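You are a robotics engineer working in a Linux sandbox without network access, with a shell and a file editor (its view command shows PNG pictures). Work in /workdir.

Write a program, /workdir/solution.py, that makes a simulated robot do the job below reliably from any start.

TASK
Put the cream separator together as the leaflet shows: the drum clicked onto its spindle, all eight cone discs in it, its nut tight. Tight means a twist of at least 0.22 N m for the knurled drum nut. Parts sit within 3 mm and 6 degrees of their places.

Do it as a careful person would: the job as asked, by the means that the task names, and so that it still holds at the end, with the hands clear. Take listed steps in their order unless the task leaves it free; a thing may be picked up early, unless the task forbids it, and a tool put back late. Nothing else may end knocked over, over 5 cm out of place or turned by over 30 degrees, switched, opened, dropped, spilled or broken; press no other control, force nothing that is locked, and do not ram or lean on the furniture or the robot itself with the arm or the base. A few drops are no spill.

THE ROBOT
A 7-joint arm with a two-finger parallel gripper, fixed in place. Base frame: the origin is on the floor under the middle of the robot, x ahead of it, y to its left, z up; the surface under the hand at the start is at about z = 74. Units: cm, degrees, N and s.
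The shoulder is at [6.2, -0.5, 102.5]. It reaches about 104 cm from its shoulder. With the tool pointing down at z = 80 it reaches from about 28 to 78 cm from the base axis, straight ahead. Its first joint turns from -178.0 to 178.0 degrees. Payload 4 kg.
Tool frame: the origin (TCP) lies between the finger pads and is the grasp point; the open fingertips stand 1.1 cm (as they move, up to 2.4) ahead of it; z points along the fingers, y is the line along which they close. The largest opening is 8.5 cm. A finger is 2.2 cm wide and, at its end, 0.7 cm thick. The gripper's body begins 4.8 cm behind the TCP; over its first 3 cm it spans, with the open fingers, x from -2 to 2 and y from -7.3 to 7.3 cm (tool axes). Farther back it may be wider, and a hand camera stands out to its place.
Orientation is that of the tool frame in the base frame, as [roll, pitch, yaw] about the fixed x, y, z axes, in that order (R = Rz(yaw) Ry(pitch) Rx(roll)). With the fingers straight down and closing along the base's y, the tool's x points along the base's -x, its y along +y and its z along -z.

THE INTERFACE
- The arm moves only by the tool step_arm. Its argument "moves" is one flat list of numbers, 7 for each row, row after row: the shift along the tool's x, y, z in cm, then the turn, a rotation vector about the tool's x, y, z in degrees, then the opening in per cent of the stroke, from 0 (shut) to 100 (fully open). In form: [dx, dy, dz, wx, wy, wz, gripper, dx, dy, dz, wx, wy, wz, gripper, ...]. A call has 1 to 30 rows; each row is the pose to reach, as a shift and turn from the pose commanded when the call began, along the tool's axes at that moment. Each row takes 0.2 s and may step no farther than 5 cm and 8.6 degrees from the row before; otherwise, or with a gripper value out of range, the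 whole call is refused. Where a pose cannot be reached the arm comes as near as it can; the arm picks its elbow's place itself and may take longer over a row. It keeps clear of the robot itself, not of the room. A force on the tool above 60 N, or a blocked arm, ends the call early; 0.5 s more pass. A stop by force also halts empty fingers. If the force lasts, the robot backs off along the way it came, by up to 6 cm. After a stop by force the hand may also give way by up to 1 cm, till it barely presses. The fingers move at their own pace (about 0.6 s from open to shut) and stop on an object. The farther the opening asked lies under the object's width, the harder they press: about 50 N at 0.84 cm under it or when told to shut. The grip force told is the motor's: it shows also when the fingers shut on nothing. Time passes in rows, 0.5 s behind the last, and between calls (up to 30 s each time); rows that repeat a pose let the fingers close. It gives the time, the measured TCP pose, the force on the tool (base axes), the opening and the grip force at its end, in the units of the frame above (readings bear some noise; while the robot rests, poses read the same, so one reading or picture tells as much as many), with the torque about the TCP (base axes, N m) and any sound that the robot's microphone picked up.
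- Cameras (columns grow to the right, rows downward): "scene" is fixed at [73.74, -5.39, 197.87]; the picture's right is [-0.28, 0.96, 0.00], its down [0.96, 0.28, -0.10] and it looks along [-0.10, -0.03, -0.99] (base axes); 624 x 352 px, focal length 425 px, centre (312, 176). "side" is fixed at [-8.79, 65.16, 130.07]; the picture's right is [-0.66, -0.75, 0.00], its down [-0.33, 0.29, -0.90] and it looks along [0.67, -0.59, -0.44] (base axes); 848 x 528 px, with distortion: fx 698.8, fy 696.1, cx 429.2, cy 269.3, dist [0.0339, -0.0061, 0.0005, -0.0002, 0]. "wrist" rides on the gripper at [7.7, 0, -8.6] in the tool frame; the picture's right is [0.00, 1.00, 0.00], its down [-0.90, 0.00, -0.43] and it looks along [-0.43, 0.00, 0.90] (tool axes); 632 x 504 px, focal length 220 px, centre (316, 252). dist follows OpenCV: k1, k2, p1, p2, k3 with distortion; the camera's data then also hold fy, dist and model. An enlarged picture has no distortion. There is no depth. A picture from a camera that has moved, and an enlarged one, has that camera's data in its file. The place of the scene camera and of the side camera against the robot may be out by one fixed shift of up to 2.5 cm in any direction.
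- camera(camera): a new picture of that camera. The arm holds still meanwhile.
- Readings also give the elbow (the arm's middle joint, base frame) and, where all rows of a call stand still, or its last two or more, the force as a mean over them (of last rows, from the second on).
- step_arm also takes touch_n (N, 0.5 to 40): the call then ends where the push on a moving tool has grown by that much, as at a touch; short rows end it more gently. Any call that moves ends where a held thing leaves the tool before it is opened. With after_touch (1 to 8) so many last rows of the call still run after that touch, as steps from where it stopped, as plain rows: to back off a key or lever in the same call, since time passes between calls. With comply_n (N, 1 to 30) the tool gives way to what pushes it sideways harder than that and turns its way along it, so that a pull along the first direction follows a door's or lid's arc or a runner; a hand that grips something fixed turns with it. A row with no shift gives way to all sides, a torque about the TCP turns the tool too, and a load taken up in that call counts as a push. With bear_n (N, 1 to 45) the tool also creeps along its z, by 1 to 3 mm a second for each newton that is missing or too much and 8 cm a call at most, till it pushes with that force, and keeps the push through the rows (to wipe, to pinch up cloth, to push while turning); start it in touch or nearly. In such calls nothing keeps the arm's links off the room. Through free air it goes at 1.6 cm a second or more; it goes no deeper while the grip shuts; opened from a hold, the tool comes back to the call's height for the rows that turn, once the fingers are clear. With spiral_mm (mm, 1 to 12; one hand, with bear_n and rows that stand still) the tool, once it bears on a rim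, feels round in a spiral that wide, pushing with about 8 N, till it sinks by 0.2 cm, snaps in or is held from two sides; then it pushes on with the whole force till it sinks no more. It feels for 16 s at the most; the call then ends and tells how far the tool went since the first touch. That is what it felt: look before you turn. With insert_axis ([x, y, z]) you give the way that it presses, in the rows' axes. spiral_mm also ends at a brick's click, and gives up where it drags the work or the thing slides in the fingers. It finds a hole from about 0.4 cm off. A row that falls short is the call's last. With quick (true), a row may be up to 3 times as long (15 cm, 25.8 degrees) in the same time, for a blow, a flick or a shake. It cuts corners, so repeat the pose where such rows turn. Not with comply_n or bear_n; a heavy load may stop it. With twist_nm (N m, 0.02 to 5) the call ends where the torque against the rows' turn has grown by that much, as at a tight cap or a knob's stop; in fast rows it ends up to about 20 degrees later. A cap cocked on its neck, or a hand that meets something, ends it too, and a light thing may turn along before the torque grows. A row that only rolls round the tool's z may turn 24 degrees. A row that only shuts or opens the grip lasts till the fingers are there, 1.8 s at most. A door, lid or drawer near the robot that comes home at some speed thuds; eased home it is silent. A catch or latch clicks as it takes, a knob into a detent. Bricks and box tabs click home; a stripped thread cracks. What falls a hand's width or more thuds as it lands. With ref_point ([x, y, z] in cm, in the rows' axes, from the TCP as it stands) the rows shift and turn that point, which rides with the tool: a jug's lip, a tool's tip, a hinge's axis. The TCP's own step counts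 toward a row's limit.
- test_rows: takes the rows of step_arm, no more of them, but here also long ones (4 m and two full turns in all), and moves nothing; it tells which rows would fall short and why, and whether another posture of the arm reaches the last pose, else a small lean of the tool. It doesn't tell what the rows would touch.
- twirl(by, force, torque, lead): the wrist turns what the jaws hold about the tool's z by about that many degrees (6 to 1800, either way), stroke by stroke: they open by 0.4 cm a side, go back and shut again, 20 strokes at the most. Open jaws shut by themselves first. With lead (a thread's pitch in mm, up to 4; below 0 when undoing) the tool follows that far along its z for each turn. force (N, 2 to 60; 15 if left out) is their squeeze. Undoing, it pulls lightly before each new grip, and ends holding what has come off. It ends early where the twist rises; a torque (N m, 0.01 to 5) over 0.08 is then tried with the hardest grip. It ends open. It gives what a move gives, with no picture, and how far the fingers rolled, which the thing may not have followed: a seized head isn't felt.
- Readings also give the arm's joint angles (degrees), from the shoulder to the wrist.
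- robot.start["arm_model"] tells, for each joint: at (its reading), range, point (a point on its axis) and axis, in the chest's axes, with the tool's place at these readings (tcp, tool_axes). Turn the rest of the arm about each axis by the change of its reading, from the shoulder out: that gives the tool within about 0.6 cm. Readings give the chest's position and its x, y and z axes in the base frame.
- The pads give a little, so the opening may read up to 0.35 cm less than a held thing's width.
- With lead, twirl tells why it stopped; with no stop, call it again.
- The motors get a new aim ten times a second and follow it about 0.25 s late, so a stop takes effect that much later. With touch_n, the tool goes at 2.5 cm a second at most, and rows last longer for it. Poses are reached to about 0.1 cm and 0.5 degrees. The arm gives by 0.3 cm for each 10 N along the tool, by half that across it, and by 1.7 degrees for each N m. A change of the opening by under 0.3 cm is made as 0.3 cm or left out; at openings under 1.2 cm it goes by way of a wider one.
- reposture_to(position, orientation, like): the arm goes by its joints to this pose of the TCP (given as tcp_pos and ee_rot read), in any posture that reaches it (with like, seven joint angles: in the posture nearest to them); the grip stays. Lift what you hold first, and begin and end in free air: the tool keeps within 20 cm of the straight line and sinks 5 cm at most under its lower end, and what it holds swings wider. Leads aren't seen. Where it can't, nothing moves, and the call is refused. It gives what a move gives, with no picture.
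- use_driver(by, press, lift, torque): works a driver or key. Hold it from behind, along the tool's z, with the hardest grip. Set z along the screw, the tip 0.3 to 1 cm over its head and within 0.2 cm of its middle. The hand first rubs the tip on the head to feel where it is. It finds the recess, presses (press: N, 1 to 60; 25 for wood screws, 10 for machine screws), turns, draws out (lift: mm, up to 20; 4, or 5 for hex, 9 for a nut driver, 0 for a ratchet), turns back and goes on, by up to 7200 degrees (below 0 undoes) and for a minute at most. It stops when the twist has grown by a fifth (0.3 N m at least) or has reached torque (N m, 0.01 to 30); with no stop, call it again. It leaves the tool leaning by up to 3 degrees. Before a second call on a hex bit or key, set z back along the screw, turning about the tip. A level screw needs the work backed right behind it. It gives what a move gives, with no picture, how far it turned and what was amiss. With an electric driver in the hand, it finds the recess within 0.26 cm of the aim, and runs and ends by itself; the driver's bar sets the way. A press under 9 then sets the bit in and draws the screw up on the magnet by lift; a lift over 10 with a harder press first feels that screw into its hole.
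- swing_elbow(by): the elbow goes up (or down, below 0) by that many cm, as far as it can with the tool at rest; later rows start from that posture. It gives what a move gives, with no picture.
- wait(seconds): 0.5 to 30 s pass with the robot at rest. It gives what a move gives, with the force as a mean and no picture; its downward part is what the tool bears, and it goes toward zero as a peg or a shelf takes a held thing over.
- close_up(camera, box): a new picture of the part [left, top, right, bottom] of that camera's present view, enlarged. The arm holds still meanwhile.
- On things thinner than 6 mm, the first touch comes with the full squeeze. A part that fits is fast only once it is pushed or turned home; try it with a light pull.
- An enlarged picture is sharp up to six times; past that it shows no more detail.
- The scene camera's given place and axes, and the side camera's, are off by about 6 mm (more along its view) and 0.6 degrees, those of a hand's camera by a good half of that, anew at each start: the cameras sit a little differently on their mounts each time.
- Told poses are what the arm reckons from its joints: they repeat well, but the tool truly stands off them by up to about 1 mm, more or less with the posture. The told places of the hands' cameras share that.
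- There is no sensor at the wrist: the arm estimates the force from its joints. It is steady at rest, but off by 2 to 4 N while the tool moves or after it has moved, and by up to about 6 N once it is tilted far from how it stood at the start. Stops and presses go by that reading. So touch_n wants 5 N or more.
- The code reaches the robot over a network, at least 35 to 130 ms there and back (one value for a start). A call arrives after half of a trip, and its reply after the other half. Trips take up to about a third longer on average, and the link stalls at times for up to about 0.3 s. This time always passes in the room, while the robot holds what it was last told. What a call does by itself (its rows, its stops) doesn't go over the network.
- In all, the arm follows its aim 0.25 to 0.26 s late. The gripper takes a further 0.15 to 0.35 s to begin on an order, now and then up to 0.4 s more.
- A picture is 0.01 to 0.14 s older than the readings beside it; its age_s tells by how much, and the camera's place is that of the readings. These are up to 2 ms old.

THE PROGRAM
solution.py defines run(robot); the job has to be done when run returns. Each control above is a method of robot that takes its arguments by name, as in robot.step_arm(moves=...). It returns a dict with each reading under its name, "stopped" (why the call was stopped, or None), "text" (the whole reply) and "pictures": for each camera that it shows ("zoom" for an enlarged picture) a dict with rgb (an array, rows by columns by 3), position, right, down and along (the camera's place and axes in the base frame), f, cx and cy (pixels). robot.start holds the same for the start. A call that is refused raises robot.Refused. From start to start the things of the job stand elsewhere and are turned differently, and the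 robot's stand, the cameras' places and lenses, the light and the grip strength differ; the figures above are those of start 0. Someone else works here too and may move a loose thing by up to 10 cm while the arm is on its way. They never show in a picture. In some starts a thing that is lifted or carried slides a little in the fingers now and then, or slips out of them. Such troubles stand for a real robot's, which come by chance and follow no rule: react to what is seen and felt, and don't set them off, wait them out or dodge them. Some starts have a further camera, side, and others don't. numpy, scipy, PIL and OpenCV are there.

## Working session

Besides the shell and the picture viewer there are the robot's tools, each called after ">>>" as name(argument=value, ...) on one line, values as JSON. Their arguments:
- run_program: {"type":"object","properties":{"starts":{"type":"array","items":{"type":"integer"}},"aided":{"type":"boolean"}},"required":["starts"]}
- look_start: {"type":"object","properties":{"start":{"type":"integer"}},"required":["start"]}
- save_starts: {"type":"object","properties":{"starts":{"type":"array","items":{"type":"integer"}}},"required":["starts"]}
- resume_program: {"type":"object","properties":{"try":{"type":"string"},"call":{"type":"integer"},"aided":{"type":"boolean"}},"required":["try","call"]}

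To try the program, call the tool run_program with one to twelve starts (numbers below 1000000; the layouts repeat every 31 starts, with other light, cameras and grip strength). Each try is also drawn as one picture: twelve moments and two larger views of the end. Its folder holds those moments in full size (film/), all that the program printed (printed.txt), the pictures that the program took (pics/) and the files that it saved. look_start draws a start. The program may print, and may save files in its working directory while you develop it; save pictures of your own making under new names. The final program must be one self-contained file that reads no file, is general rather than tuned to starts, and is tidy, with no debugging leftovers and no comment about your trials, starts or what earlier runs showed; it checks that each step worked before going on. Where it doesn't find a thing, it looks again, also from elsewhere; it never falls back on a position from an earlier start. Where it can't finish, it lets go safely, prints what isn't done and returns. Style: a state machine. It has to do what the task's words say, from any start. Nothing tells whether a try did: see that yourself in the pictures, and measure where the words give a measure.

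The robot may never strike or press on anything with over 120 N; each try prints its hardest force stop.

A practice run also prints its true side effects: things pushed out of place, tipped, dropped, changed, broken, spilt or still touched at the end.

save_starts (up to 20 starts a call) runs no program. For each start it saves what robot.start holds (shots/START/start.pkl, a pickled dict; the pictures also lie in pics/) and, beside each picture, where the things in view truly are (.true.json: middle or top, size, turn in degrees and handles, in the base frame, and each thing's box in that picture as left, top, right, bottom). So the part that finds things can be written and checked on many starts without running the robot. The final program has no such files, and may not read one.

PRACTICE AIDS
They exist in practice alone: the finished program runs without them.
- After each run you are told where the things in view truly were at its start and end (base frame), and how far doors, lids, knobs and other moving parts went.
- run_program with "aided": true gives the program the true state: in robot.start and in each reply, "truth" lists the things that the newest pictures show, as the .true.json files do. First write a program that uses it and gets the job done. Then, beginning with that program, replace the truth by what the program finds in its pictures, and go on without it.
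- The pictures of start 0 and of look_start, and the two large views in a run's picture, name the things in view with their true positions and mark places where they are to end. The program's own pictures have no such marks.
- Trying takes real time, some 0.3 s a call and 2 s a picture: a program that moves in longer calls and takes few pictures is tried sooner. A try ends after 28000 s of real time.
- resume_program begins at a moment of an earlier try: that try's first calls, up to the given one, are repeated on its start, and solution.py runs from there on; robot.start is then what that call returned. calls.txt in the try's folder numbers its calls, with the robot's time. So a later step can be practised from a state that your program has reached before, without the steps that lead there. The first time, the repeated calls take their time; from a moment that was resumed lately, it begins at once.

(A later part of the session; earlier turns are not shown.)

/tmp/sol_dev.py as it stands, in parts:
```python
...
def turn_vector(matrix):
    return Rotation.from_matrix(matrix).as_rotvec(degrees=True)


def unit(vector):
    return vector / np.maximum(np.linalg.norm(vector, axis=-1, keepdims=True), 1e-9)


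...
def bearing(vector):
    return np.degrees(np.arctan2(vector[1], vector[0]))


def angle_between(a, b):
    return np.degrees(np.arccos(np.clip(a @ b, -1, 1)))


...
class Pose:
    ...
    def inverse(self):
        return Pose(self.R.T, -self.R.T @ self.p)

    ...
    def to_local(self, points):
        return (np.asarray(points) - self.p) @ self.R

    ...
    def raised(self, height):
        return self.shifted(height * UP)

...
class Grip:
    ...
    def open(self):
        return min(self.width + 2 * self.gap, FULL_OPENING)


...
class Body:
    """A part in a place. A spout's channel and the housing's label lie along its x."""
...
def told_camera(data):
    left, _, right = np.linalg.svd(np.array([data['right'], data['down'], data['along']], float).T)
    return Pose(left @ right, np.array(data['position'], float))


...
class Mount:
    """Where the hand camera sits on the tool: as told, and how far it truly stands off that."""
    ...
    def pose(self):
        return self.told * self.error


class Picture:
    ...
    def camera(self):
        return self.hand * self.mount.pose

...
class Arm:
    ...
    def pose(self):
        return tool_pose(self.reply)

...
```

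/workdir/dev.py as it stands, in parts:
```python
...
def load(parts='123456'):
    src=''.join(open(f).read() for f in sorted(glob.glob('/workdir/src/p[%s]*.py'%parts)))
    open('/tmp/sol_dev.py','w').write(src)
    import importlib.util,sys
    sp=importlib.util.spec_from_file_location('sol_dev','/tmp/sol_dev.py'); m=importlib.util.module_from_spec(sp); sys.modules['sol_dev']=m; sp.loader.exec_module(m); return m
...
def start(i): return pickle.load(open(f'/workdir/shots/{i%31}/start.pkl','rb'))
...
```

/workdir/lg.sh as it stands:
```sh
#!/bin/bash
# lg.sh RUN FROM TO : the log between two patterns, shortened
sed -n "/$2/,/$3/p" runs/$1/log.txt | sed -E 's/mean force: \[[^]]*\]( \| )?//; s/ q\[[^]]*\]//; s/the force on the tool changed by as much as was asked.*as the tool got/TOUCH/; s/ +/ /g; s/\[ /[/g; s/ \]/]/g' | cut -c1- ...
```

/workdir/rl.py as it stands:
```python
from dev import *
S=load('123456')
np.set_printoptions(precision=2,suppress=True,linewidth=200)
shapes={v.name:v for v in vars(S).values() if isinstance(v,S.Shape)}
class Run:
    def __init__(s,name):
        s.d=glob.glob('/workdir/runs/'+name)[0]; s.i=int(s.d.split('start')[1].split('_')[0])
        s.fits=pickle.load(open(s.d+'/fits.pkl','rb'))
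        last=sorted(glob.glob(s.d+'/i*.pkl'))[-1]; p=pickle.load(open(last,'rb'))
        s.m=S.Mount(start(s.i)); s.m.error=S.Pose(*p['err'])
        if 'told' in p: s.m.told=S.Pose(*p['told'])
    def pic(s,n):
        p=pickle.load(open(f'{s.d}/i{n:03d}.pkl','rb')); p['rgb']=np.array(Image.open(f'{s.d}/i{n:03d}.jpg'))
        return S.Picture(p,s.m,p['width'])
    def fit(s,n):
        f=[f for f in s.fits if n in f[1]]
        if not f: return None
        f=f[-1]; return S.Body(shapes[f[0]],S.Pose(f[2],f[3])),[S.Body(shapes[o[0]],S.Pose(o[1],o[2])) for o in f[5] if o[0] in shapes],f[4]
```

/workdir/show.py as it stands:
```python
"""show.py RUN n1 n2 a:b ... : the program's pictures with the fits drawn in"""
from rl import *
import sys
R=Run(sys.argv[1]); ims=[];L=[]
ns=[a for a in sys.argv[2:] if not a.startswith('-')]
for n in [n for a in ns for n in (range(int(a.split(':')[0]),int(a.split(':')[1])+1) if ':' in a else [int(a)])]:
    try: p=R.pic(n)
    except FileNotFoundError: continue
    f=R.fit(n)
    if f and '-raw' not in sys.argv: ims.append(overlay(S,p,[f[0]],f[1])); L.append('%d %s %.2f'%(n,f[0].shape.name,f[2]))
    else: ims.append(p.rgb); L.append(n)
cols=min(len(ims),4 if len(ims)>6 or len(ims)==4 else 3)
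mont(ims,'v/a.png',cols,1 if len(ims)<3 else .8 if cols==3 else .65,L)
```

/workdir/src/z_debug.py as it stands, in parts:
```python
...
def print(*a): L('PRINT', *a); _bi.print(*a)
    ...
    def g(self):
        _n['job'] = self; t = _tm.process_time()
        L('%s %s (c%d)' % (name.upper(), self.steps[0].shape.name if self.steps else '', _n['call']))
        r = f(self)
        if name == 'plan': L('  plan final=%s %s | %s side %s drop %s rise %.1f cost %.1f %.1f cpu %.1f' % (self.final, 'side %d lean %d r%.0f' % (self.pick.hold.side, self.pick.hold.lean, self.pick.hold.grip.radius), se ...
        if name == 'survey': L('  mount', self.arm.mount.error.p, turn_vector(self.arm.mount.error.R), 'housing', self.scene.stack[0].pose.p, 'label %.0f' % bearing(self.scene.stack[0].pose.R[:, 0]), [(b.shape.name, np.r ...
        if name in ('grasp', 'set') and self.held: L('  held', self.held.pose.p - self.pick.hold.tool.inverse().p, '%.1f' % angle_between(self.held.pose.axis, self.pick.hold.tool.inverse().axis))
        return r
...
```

View /workdir/v/a.png

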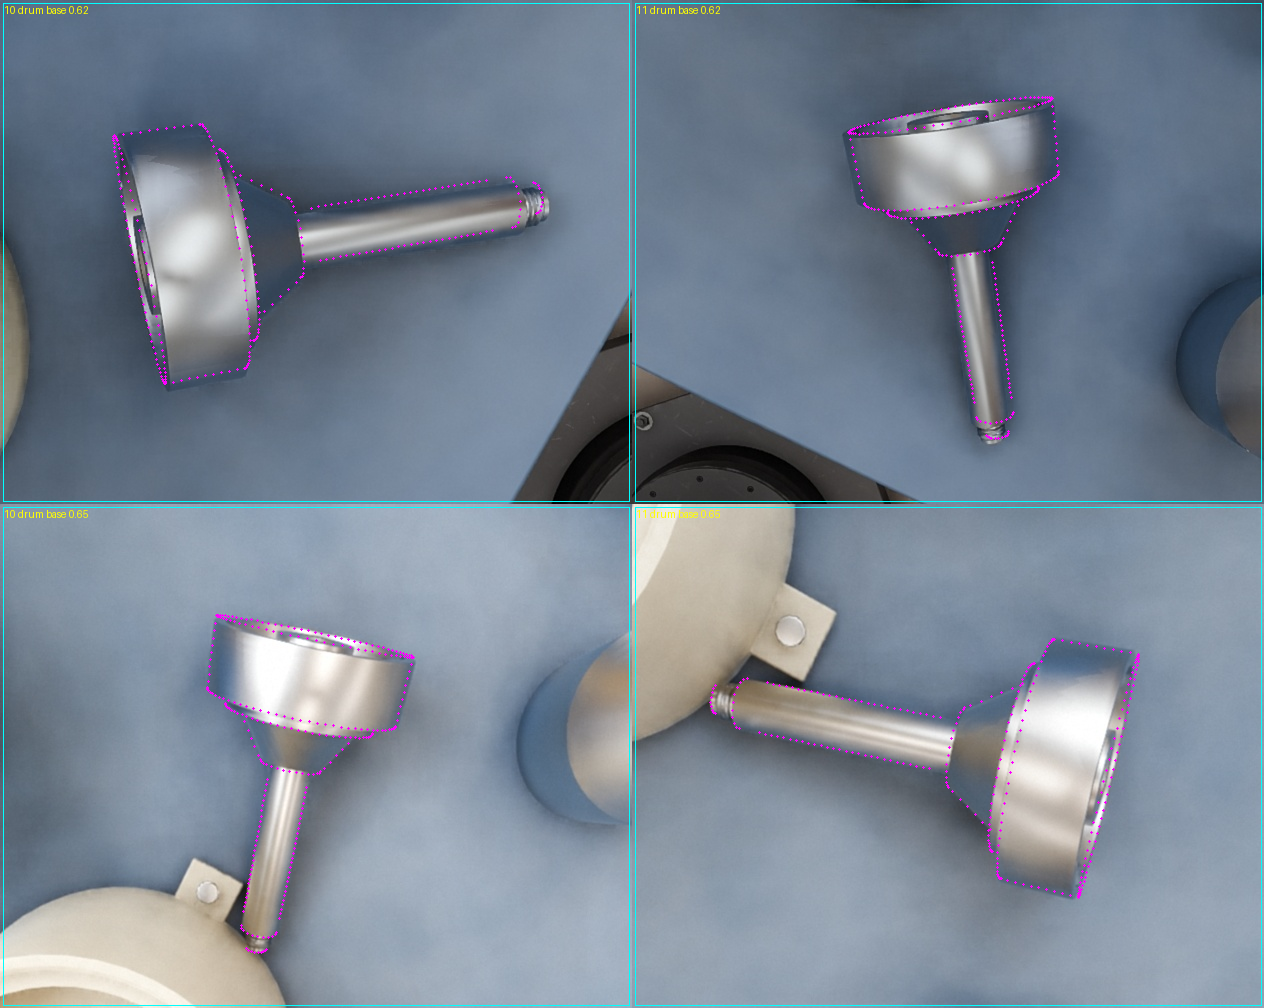

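```bash
cd /workdir && grep -c "TOUCH\|changed by as much" runs/012_start8/log.txt; ./lg.sh 012_start8 "^SET cone" "^RELEASE" | grep -E "TOUCH|SET|fit" | cut -c1-150 | head -20;  ./lg.sh 013_start14 "^SET drum" "^CHOOSE" | cut -c1-170; ./lg.sh 013_start14 "^SET cone" "^RECOVER" | tail -22 | cut -c1-200; python3 show.py 013_start14 15 26 27 36 37 38
```

```text
4
SET cone disc (c78)
 fit cone disc i[26] sup 0.98 n111 p[58.25 2.08 20.48] rel[-0.08 -0.07 20.42] moved[-0.07 -0.07 0.08] tilt 0.3
SET cone disc (c103)
 fit cone disc i[34] sup 0.97 n116 p[58.27 2.14 20.43] rel[-0.06 0. 20.37] moved[-0.14 0.03 0.03] tilt 0.1
SET cone disc (c128)
 fit cone disc i[42] sup 0.98 n109 p[58.13 2.07 20.5] rel[-0.2 -0.07 20.44] moved[-0.07 -0.08 0.07] tilt 0.2
 c131 t258 step_17 {'touch_n': 7} p[58.47 2.6 17.81] e[-0.01 0.01 4.75] 0.3 F[-1 3 -1] w5.49/38 stopped in row 10: TOUCH
 fit cone disc i[43] sup 0.76 n108 p[58.29 2.15 17.91] rel[-0.05 0.01 17.85] moved[-0.03 0.04 0.11] tilt 0.8
 fit cone disc i[43] sup 0.81 n118 p[58.14 1.52 17.12] rel[-0.19 -0.62 17.06] moved[0.05 -0.06 -0.03] tilt 20.6
 fit cone disc i[43] sup 0.97 n111 p[58.09 1.73 17.76] rel[-0.24 -0.42 17.7] moved[-0.01 0.09 0.04] tilt 3.9
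 fit cone disc i[43] sup 1.00 n103 p[58.27 2.16 17.93] rel[-0.06 0.02 17.87] moved[-0.08 -0.03 -0.02] tilt 7.5
 c135 t262 step_13 {'touch_n': 7} p[58.54 2.68 17.7] e[0.03 0.05 4.8] 0.4 F[-3 0 -1] w5.49/37 stopped in row 6: TOUCH
 fit cone disc i[44] sup 0.67 n104 p[58.43 2.38 17.54] rel[0.1 0.23 17.48] moved[-0.1 0. 0.06] tilt 1.3
 fit cone disc i[44] sup 0.88 n105 p[58.26 1.82 17.4] rel[-0.07 -0.32 17.34] moved[-0.03 -0. 0.01] tilt 13.1
 fit cone disc i[44] sup 0.89 n101 p[58.34 2.27 17.54] rel[0.01 0.13 17.48] moved[-0.14 -0. -0.05] tilt 8.5
 fit cone disc i[44] sup 1.00 n100 p[58.46 2.42 17.87] rel[0.13 0.27 17.81] moved[-0.07 0.01 0.03] tilt 4.1
 c140 t275 step_13 {'touch_n': 7} p[58.61 2.58 17.24] e[0.05 0. 4.7] 0.3 F[-2 0 -1] w5.49/30 stopped in row 5: TOUCH
SET cone disc (c157)
 fit cone disc i[50] sup 1.00 n120 p[58.24 2.19 20.43] rel[-0.09 0.05 20.37] moved[-0.13 0.03 -0.] tilt 0.2
SET cone disc (c178)
SET drum base (c34)
 fit drum base i[14] sup 0.96 n237 p[58.61 12.31 11.83] rel[0.12 0.11 11.8] moved[0.12 0.06 0.01] tilt 0.1
 c36 t89 step_1 p[58.59 12.28 20.64] e[0. 0.01 0.01] 0.1 F[-1 0 -3] w1.60/34 
 c37 t91 step_8 {'touch_n': 7} p[58.56 12.26 16.9] e[-0.03 -0.01 -0.01] 0.1 F[0 0 -2] w1.60/34 
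 c38 t93 step_6 {'touch_n': 6} p[58.59 12.26 15.93] e[0. -0.01 0.17] 0.1 F[-2 1 1] w1.60/34 
 held [-0.17 0.03 0.03] 0.4
FASTEN drum base (c38)
 c39 t95 step_5 {'bear_n': 45} p[58.83 12.36 14.49] e[0.24 0.09 -1.32] 0.7 F[-4 -1 22] w1.57/37 heard: snap
RELEASE drum base (c39)
 c40 t98 step_2 p[58.79 12.33 14.45] e[-0.04 -0.03 -0.04] 0.1 F[-2 1 -1] w2.82/0 
 c41 t99 step_5 p[58.68 12.24 19.74] e[-0.14 -0.11 -1.55] 0.5 F[-2 -1 -2] w2.82/0 
 c42 t100 step_1 p[58.69 12.25 19.75] e[0.01 0.01 0.01] 0.0 F[-2 0 -2] w2.82/0 
 c43 t101 step_2 p[58.86 12.39 21.27] e[0.04 0.04 -0.02] 0.5 F[0 0 -1] w2.82/0 
CHECK drum base (c43)
 fit drum base i[15] sup 0.98 n345 p[58.54 12.23 6.37] rel[0.05 0.03 6.35] moved[0.05 0.03 0.05] tilt 0.1
CHOOSE rubber ring (c44)
SET cone disc (c139)
 fit cone disc i[36] sup 1.00 n122 p[58.58 12.2 20.41] rel[0.09 -0. 20.38] moved[0.13 0.06 0.04] tilt 0.3
 c141 t302 step_1 p[58.08 12.14 21.2] e[0. 0.05 -0.03] 0.3 F[-1 -2 -1] w5.31/18 
 c142 t304 step_19 {'touch_n': 7} p[58.13 12.06 19.46] e[0.05 -0.03 7.28] 0.4 F[-3 -1 -3] w5.31/19 stopped in row 6: TOUCH
 c143 t305 step_3 p[58.02 12.03 20.93] e[-0.11 -0.03 -0.03] 0.0 F[-3 -1 -2] w5.31/18 
 fit cone disc i[37] sup 1.00 n122 p[58.58 12.25 19.5] rel[0.09 0.04 19.47] moved[0.14 0.1 0.06] tilt 0.5
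 c145 t306 step_1 p[58.07 12.17 20.93] e[-0.01 0.09 0.] 0.4 F[-2 0 -1] w5.31/18 
 c146 t306 step_1 p[58.03 12.02 20.88] e[-0.05 -0.02 -0.05] 0.3 F[-2 0 -2] w5.31/19 
 c147 t307 step_1 p[58.05 12.11 21.02] e[-0.06 0.02 0.07] 0.4 F[-2 -2 -1] w5.31/18 
 c148 t309 step_18 {'touch_n': 7} p[58.06 12.11 19.4] e[-0.02 0.03 7.24] 0.4 F[-1 -1 0] w5.31/17 stopped in row 5: TOUCH
 c149 t326 step_2 {'bear_n': 8, 'spiral_mm': 4, 'insert_axis': [-0.3971478906347805, -0.006407083931558269, 0.9177322606511323]} p[57.61 12.04 19.23] e[-0.45 -0.07 -0.17] 3.2 F[-3 -6 5] w5.31/18 the t
 c150 t327 step_3 p[57.51 12.45 20.23] e[-0.1 0.41 -0.5] 0.7 F[-2 -1 -1] w5.31/18 
 c151 t328 step_1 p[57.49 12.45 20.19] e[-0.02 0. -0.04] 0.0 F[-2 -1 -1] w5.31/17 
 c152 t329 step_1 p[57.61 12.09 20.74] e[0. 0.05 0.01] 0.3 F[-1 0 -2] w5.31/18 
 fit cone disc i[38] sup 1.00 n123 p[58.19 12.23 19.35] rel[-0.3 0.03 19.32] moved[0.15 0.06 0.09] tilt 0.7
 c154 t330 step_1 p[58.01 12.05 20.76] e[-0.04 -0.03 0.02] 0.3 F[-2 0 -2] w5.31/18 
 c155 t332 step_18 {'touch_n': 7} p[58.05 12.11 17.6] e[-0. 0.03 5.54] 0.1 F[-2 0 -2] w5.31/18 stopped in row 8: TOUCH
STOP stopped in row 2: it sank and bears again, or is held from two sides; the commanded pose is now the measured one [0.33, -0.3, 0.18]
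 c156 t341 step_2 {'bear_n': 8, 'spiral_mm': 4, 'insert_axis': [-0.4003490325568949, -0.006397366742424679, 0.9163403984489176]} p[57.81 12.07 13.87] e[-0.24 -0.04 -3.73] 1.0 F[-2 -2 -1] w5.31/18 the 
 c157 t342 step_3 p[57.84 12.03 15.34] e[0.03 -0.04 -0.03] 0.1 F[-1 0 -1] w5.31/18 
PRINT set: the cone disc catches on its way down
RECOVER cone disc (c157)
```

View /workdir/v/a.png

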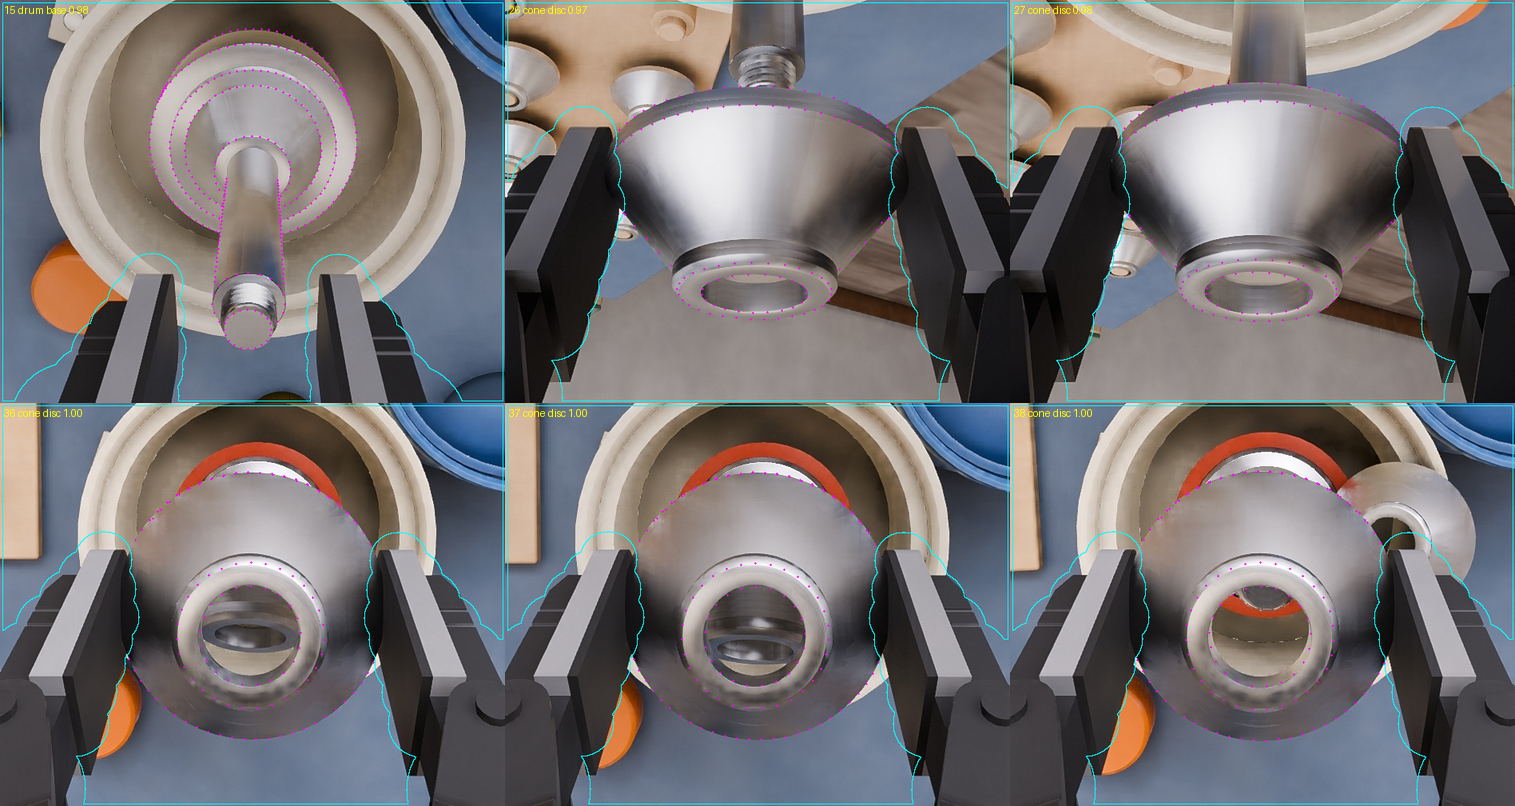

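```bash
cd /workdir && cat > t11.py <<'EOF'
from rl import *
import re
for name in ('012_start8','013_start14'):
    R=Run(name); log=open(R.d+'/log.txt').read()
    H=[f for f in R.fits if f[0]=='housing'][0]; H=S.Body(S.HOUSING,S.Pose(H[2],H[3])); D=S.Body(S.DRUM,H.pose.raised(6.3))
    for m in re.finditer(r'SET ([a-z ]+) \(c\d+\)\n  fit [a-z ]+ i\[(\d+)\]',log):
        n=int(m[2]); p=R.pic(n); b=R.fit(n)[0]
        f=S.fit(D,[p],(.2,.2,.02,.01,.01),[b,H],reach=.25); g=S.fit(H,[p],(.2,.2,.02,.01,.01),[b,D],reach=.25)
        print(m[1][:6],n,'view %.0f az %4.0f'%(S.angle_between(S.unit(p.camera.p-b.middle),S.UP),S.bearing(p.camera.p-b.middle)),'drum',(f.body.pose.p-D.pose.p)[:2],'%.2f n%d'%(f.support,f.count),'housing',(g.body.pose.p-H.pose.p)[:2],'%.2f n%d'%(g.support,g.count))
EOF
python3 t11.py
```

```text
drum b 14 view 31 az    6 drum [-0.01  0.02] 0.39 n93 housing [-0.01 -0.01] 0.97 n79
rubber 20 view 12 az  -84 drum [-0.04 -0.05] 0.87 n131 housing [-0.05 -0.05] 0.95 n77
cone d 26 view 62 az   66 drum [0.03 0.02] 0.97 n29 housing [-0.01 -0.01] 1.00 n12
cone d 34 view 37 az    7 drum [-0.    0.02] 0.75 n149 housing [-0.02  0.02] 0.79 n66
cone d 42 view 62 az   66 drum [0.04 0.03] 0.94 n33 housing [0. 0.] 1.00 n11
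cone d 50 view 38 az    7 drum [-0.02  0.04] 0.62 n144 housing [-0.02  0.03] 0.78 n65
cone d 56 view 46 az    7 drum [0.06 0.02] 0.67 n94 housing [0.02 0.02] 0.87 n55
cone d 62 view 38 az    7 drum [-0.  0.] 0.51 n146 housing [-0.05  0.02] 0.84 n64
cone d 68 view 21 az    7 drum [ 0.03 -0.  ] 0.63 n193 housing [-0.03 -0.01] 1.00 n62
cone d 74 view 38 az    7 drum [-0.03 -0.05] 0.47 n152 housing [-0.01  0.  ] 0.78 n67
necked 80 view 33 az    7 drum [0.01 0.01] 0.45 n143 housing [-0.02 -0.  ] 0.88 n64
drum h 86 view 27 az    7 drum [ 0.08 -0.02] 0.60 n144 housing [-0.02 -0.01] 0.62 n93
drum n 92 view 34 az    7 drum [0.03 0.01] 0.69 n91 housing [-0.03 -0.01] 0.86 n43
milk s 100 view 35 az  -81 drum [-0.04 -0.07] 0.39 n201 housing [-0.03  0.02] 0.54 n144
drum b 14 view 34 az   18 drum [-0.02  0.03] 0.42 n81 housing [-0.02  0.01] 0.99 n83
rubber 20 view 12 az   99 drum [0. 0.] 0.95 n148 housing [-0.01  0.  ] 0.95 n74
cone d 26 view 66 az  -56 drum [ 0.03 -0.04] 1.00 n27 housing [ 0.02 -0.02] 1.00 n9
cone d 36 view 16 az   16 drum [ 0.05 -0.  ] 0.56 n139 housing [-0.02 -0.02] 0.92 n63
```

```bash
cd /workdir && cat > t11.py <<'EOF'
from rl import *
import re
np.set_printoptions(precision=3)
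for name in ('012_start8','013_start14','013_start2'):
    R=Run(name); lines=open(R.d+'/log.txt').read().split('\n'); calls={}
    for l in lines:
        m=re.match(r'  c(\d+) t\d+ .*? p\[([^]]*)\]',l)
        if m: calls[int(m[1])]=np.array(m[2].split(),float)+[0,0,74]
    n=0;last=None;D=[]
    for c in range(1,max(calls)+1):
        if c in calls: last=calls[c]
        else:
            n+=1; p=pickle.load(open(f'{R.d}/i{n:03d}.pkl','rb')); h=S.told_camera(p)*R.m.told.inverse(); D.append(h.to_local(last))
    D=np.array(D); print(name,R.m.told.p,S.turn_vector(R.m.told.R),'mean',D.mean(0),'sd',D.std(0))
s=start(14); print({k:v for k,v in s['pictures']['wrist'].items() if k!='rgb'}, s['tcp_pos'],s['ee_rot'])
for i in (0,2,8,14): print(S.Mount(start(i)).told.p)
EOF
python3 t11.py; ls runs/013_start14/pics | head -4; cat runs/013_start14/pics/$(ls runs/013_start14/pics | grep json | sed -n 8p); sed -n 5,8p runs/013_start14/calls.txt | cut -c1-200
```

```text
012_start8 [ 7.74  -0.004 -8.67 ] [-19.913 -19.958  88.36 ] mean [0.106 0.028 0.012] sd [0.029 0.034 0.027]
013_start14 [ 7.61   0.027 -8.67 ] [-20.036 -19.97   88.292] mean [-0.123  0.025 -0.016] sd [0.035 0.035 0.025]
013_start2 [ 7.72  0.09 -8.7 ] [-19.855 -19.99   88.297] mean [0.076 0.121 0.009] sd [0.035 0.035 0.025]
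{'position': array([ 14.5 ,  30.47, 121.45]), 'right': array([0., 1., 0.]), 'down': array([ 0.902, -0.   ,  0.431]), 'along': array([ 0.431,  0.   , -0.902]), 'f': 219.9, 'cx': 316.0, 'cy': 252.0, 'age_s': 0.031} [22.11, 30.43, 112.78] [-180.0, 0.0, 179.9]
[ 7.62 -0.05 -8.68]
[ 7.72  0.09 -8.7 ]
[ 7.74  -0.004 -8.67 ]
[ 7.61   0.027 -8.67 ]
000_scene.json
000_scene.png
000_side.json
000_side.png
{"position": [42.48, 10.15, 104.64], "right": [0.9814, 0.1916, 0.0012], "down": [0.1843, -0.9459, 0.2671], "along": [0.0523, -0.2618, -0.9637], "f": 583.3, "cx": -137.6, "cy": 416.5, "age_s": 0.03}5 10.7 s step_arm
6 10.7 s close_up
7 12.8 s step_arm
8 12.9 s close_up
```

```bash
cd /workdir && grep -B4 "PRINT survey" runs/013_start14/log.txt | cut -c1-330; cat t6.py
```

```text
  c100 t217 step_2  p[57.55 -6.47 37.17] e[ 1.22 -0.38 -2.83] 0.7 F[-3  1 -1] w0.00/28 q[-21  45 -21  32  -2 118 -51] out of reach, approached as far as the arm can: row 1 (row 1: joint 6 at its end (1 is at the shoulder); short by 1.3 cm and 1.0 degrees)
  c101 t218 step_1  p[57.57 -6.47 37.14] e[ 0.02  0.   -0.03] 0.1 F[-3  1 -2] w0.00/28 q[-21  45 -21  32  -2 118 -51] mean force: [-2.55, 0.68, -1.45]
  c102 t219 step_2  p[57.31 -6.45 37.71] e[ 0.98 -0.36 -2.29] 1.3 F[-2 -1  0] w0.00/28 q[-22  44 -21  33  -3 117 -52] out of reach, approached as far as the arm can: row 1 (row 1: joint 6 at its end (1 is at the shoulder); short by 0.9 cm and 1.0 degrees)
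  c103 t220 step_1  p[57.31 -6.44 37.71] e[0.   0.01 0.  ] 0.0 F[-2 -1 -1] w0.00/28 q[-22  44 -21  33  -3 117 -52] mean force: [-2.2, -1.02, -0.55]
PRINT survey: the arm did not get to its place
--
  c108 t225 step_1  p[57.04 -6.37 38.41] e[ 0.19 -0.06 -1.59] 0.5 F[-2  0 -1] w0.00/30 q[-23  44 -24  33  -1 117 -53] out of reach, approached as far as the arm can: row 1 (row 1: joint 6 at its end (1 is at the shoulder); short by 1.6 cm and 0.0 degrees)
  c109 t226 step_1  p[57.05 -6.36 38.4 ] e[ 0.01  0.01 -0.01] 0.1 F[-1  0 -1] w0.00/30 q[-23  44 -24  33  -1 117 -53] mean force: [-1.04, -0.25, -1.17]
  c110 t226 step_1  p[56.95 -6.26 38.58] e[ 0.1   0.05 -1.42] 0.5 F[-1 -1  0] w0.00/30 q[-23  44 -28  33   1 117 -54] out of reach, approached as far as the arm can: row 1 (row 1: joint 6 at its end (1 is at the shoulder); short by 1.4 cm and 1.0 degrees)
  c111 t227 step_1  p[56.95 -6.25 38.58] e[0.   0.01 0.  ] 0.0 F[-1 -1  0] w0.00/30 q[-23  44 -28  33   1 117 -54] mean force: [-0.83, -0.83, -0.41]
PRINT survey: the arm did not get to its place
from rl import *
import sys
ims=[]
for name in sys.argv[1:]:
    R=Run(name); ps=[R.pic(n) for n in range(1,5)]; sc=S.Scene(); sc.lay_out(ps); sc.stack=[R.fit(5)[0]]
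    for sh in S.SEARCH_ORDER[:-1]: sc.find_standing(sh,8 if sh is S.DISC else 1,[S.ON_BOARD.get(sh,0)])
    sc.find_fixtures(); un=sc.unexplained(sc.things(),1.2); sc.find_fallen(S.DRUM); print(name,len(sc.loose),np.round(sc.board.size,1),sc.loose[-1].pose.p,sc.loose[-1].pose.tilt)
    im=np.zeros(sc.top.shape+(3,),np.uint8)
    for p,y in zip(ps,(-42,-14,14,42)):
        v,c=sc.plan.view(p,75); sel=c&((np.abs(sc.plan.xy[...,1]-y)<14)|(im.sum(2)==0)); im[sel]=v[sel]
    P=np.concatenate([sc.plan.xy,np.full(sc.top.shape+(1,),74.5)],-1)
    im[un]=im[un]//2+np.array([127,0,0],np.uint8)
    for th in sc.things():
        d=np.min([th.distance(P+[0,0,z]) for z in ((0,1,2,3,5) if isinstance(th,S.Body) else (0,))],0); im[np.abs(d-.1)<.1]=(255,0,255)
    im[cv2.morphologyEx(np.uint8(sc.top),cv2.MORPH_GRADIENT,np.ones((2,2)))>0]=(0,255,0)
    ims.append(im[::-1,::-1].copy())
mont(ims,'v/a.png',min(len(ims),3),1 if len(ims)<3 else .75,sys.argv[1:])
```

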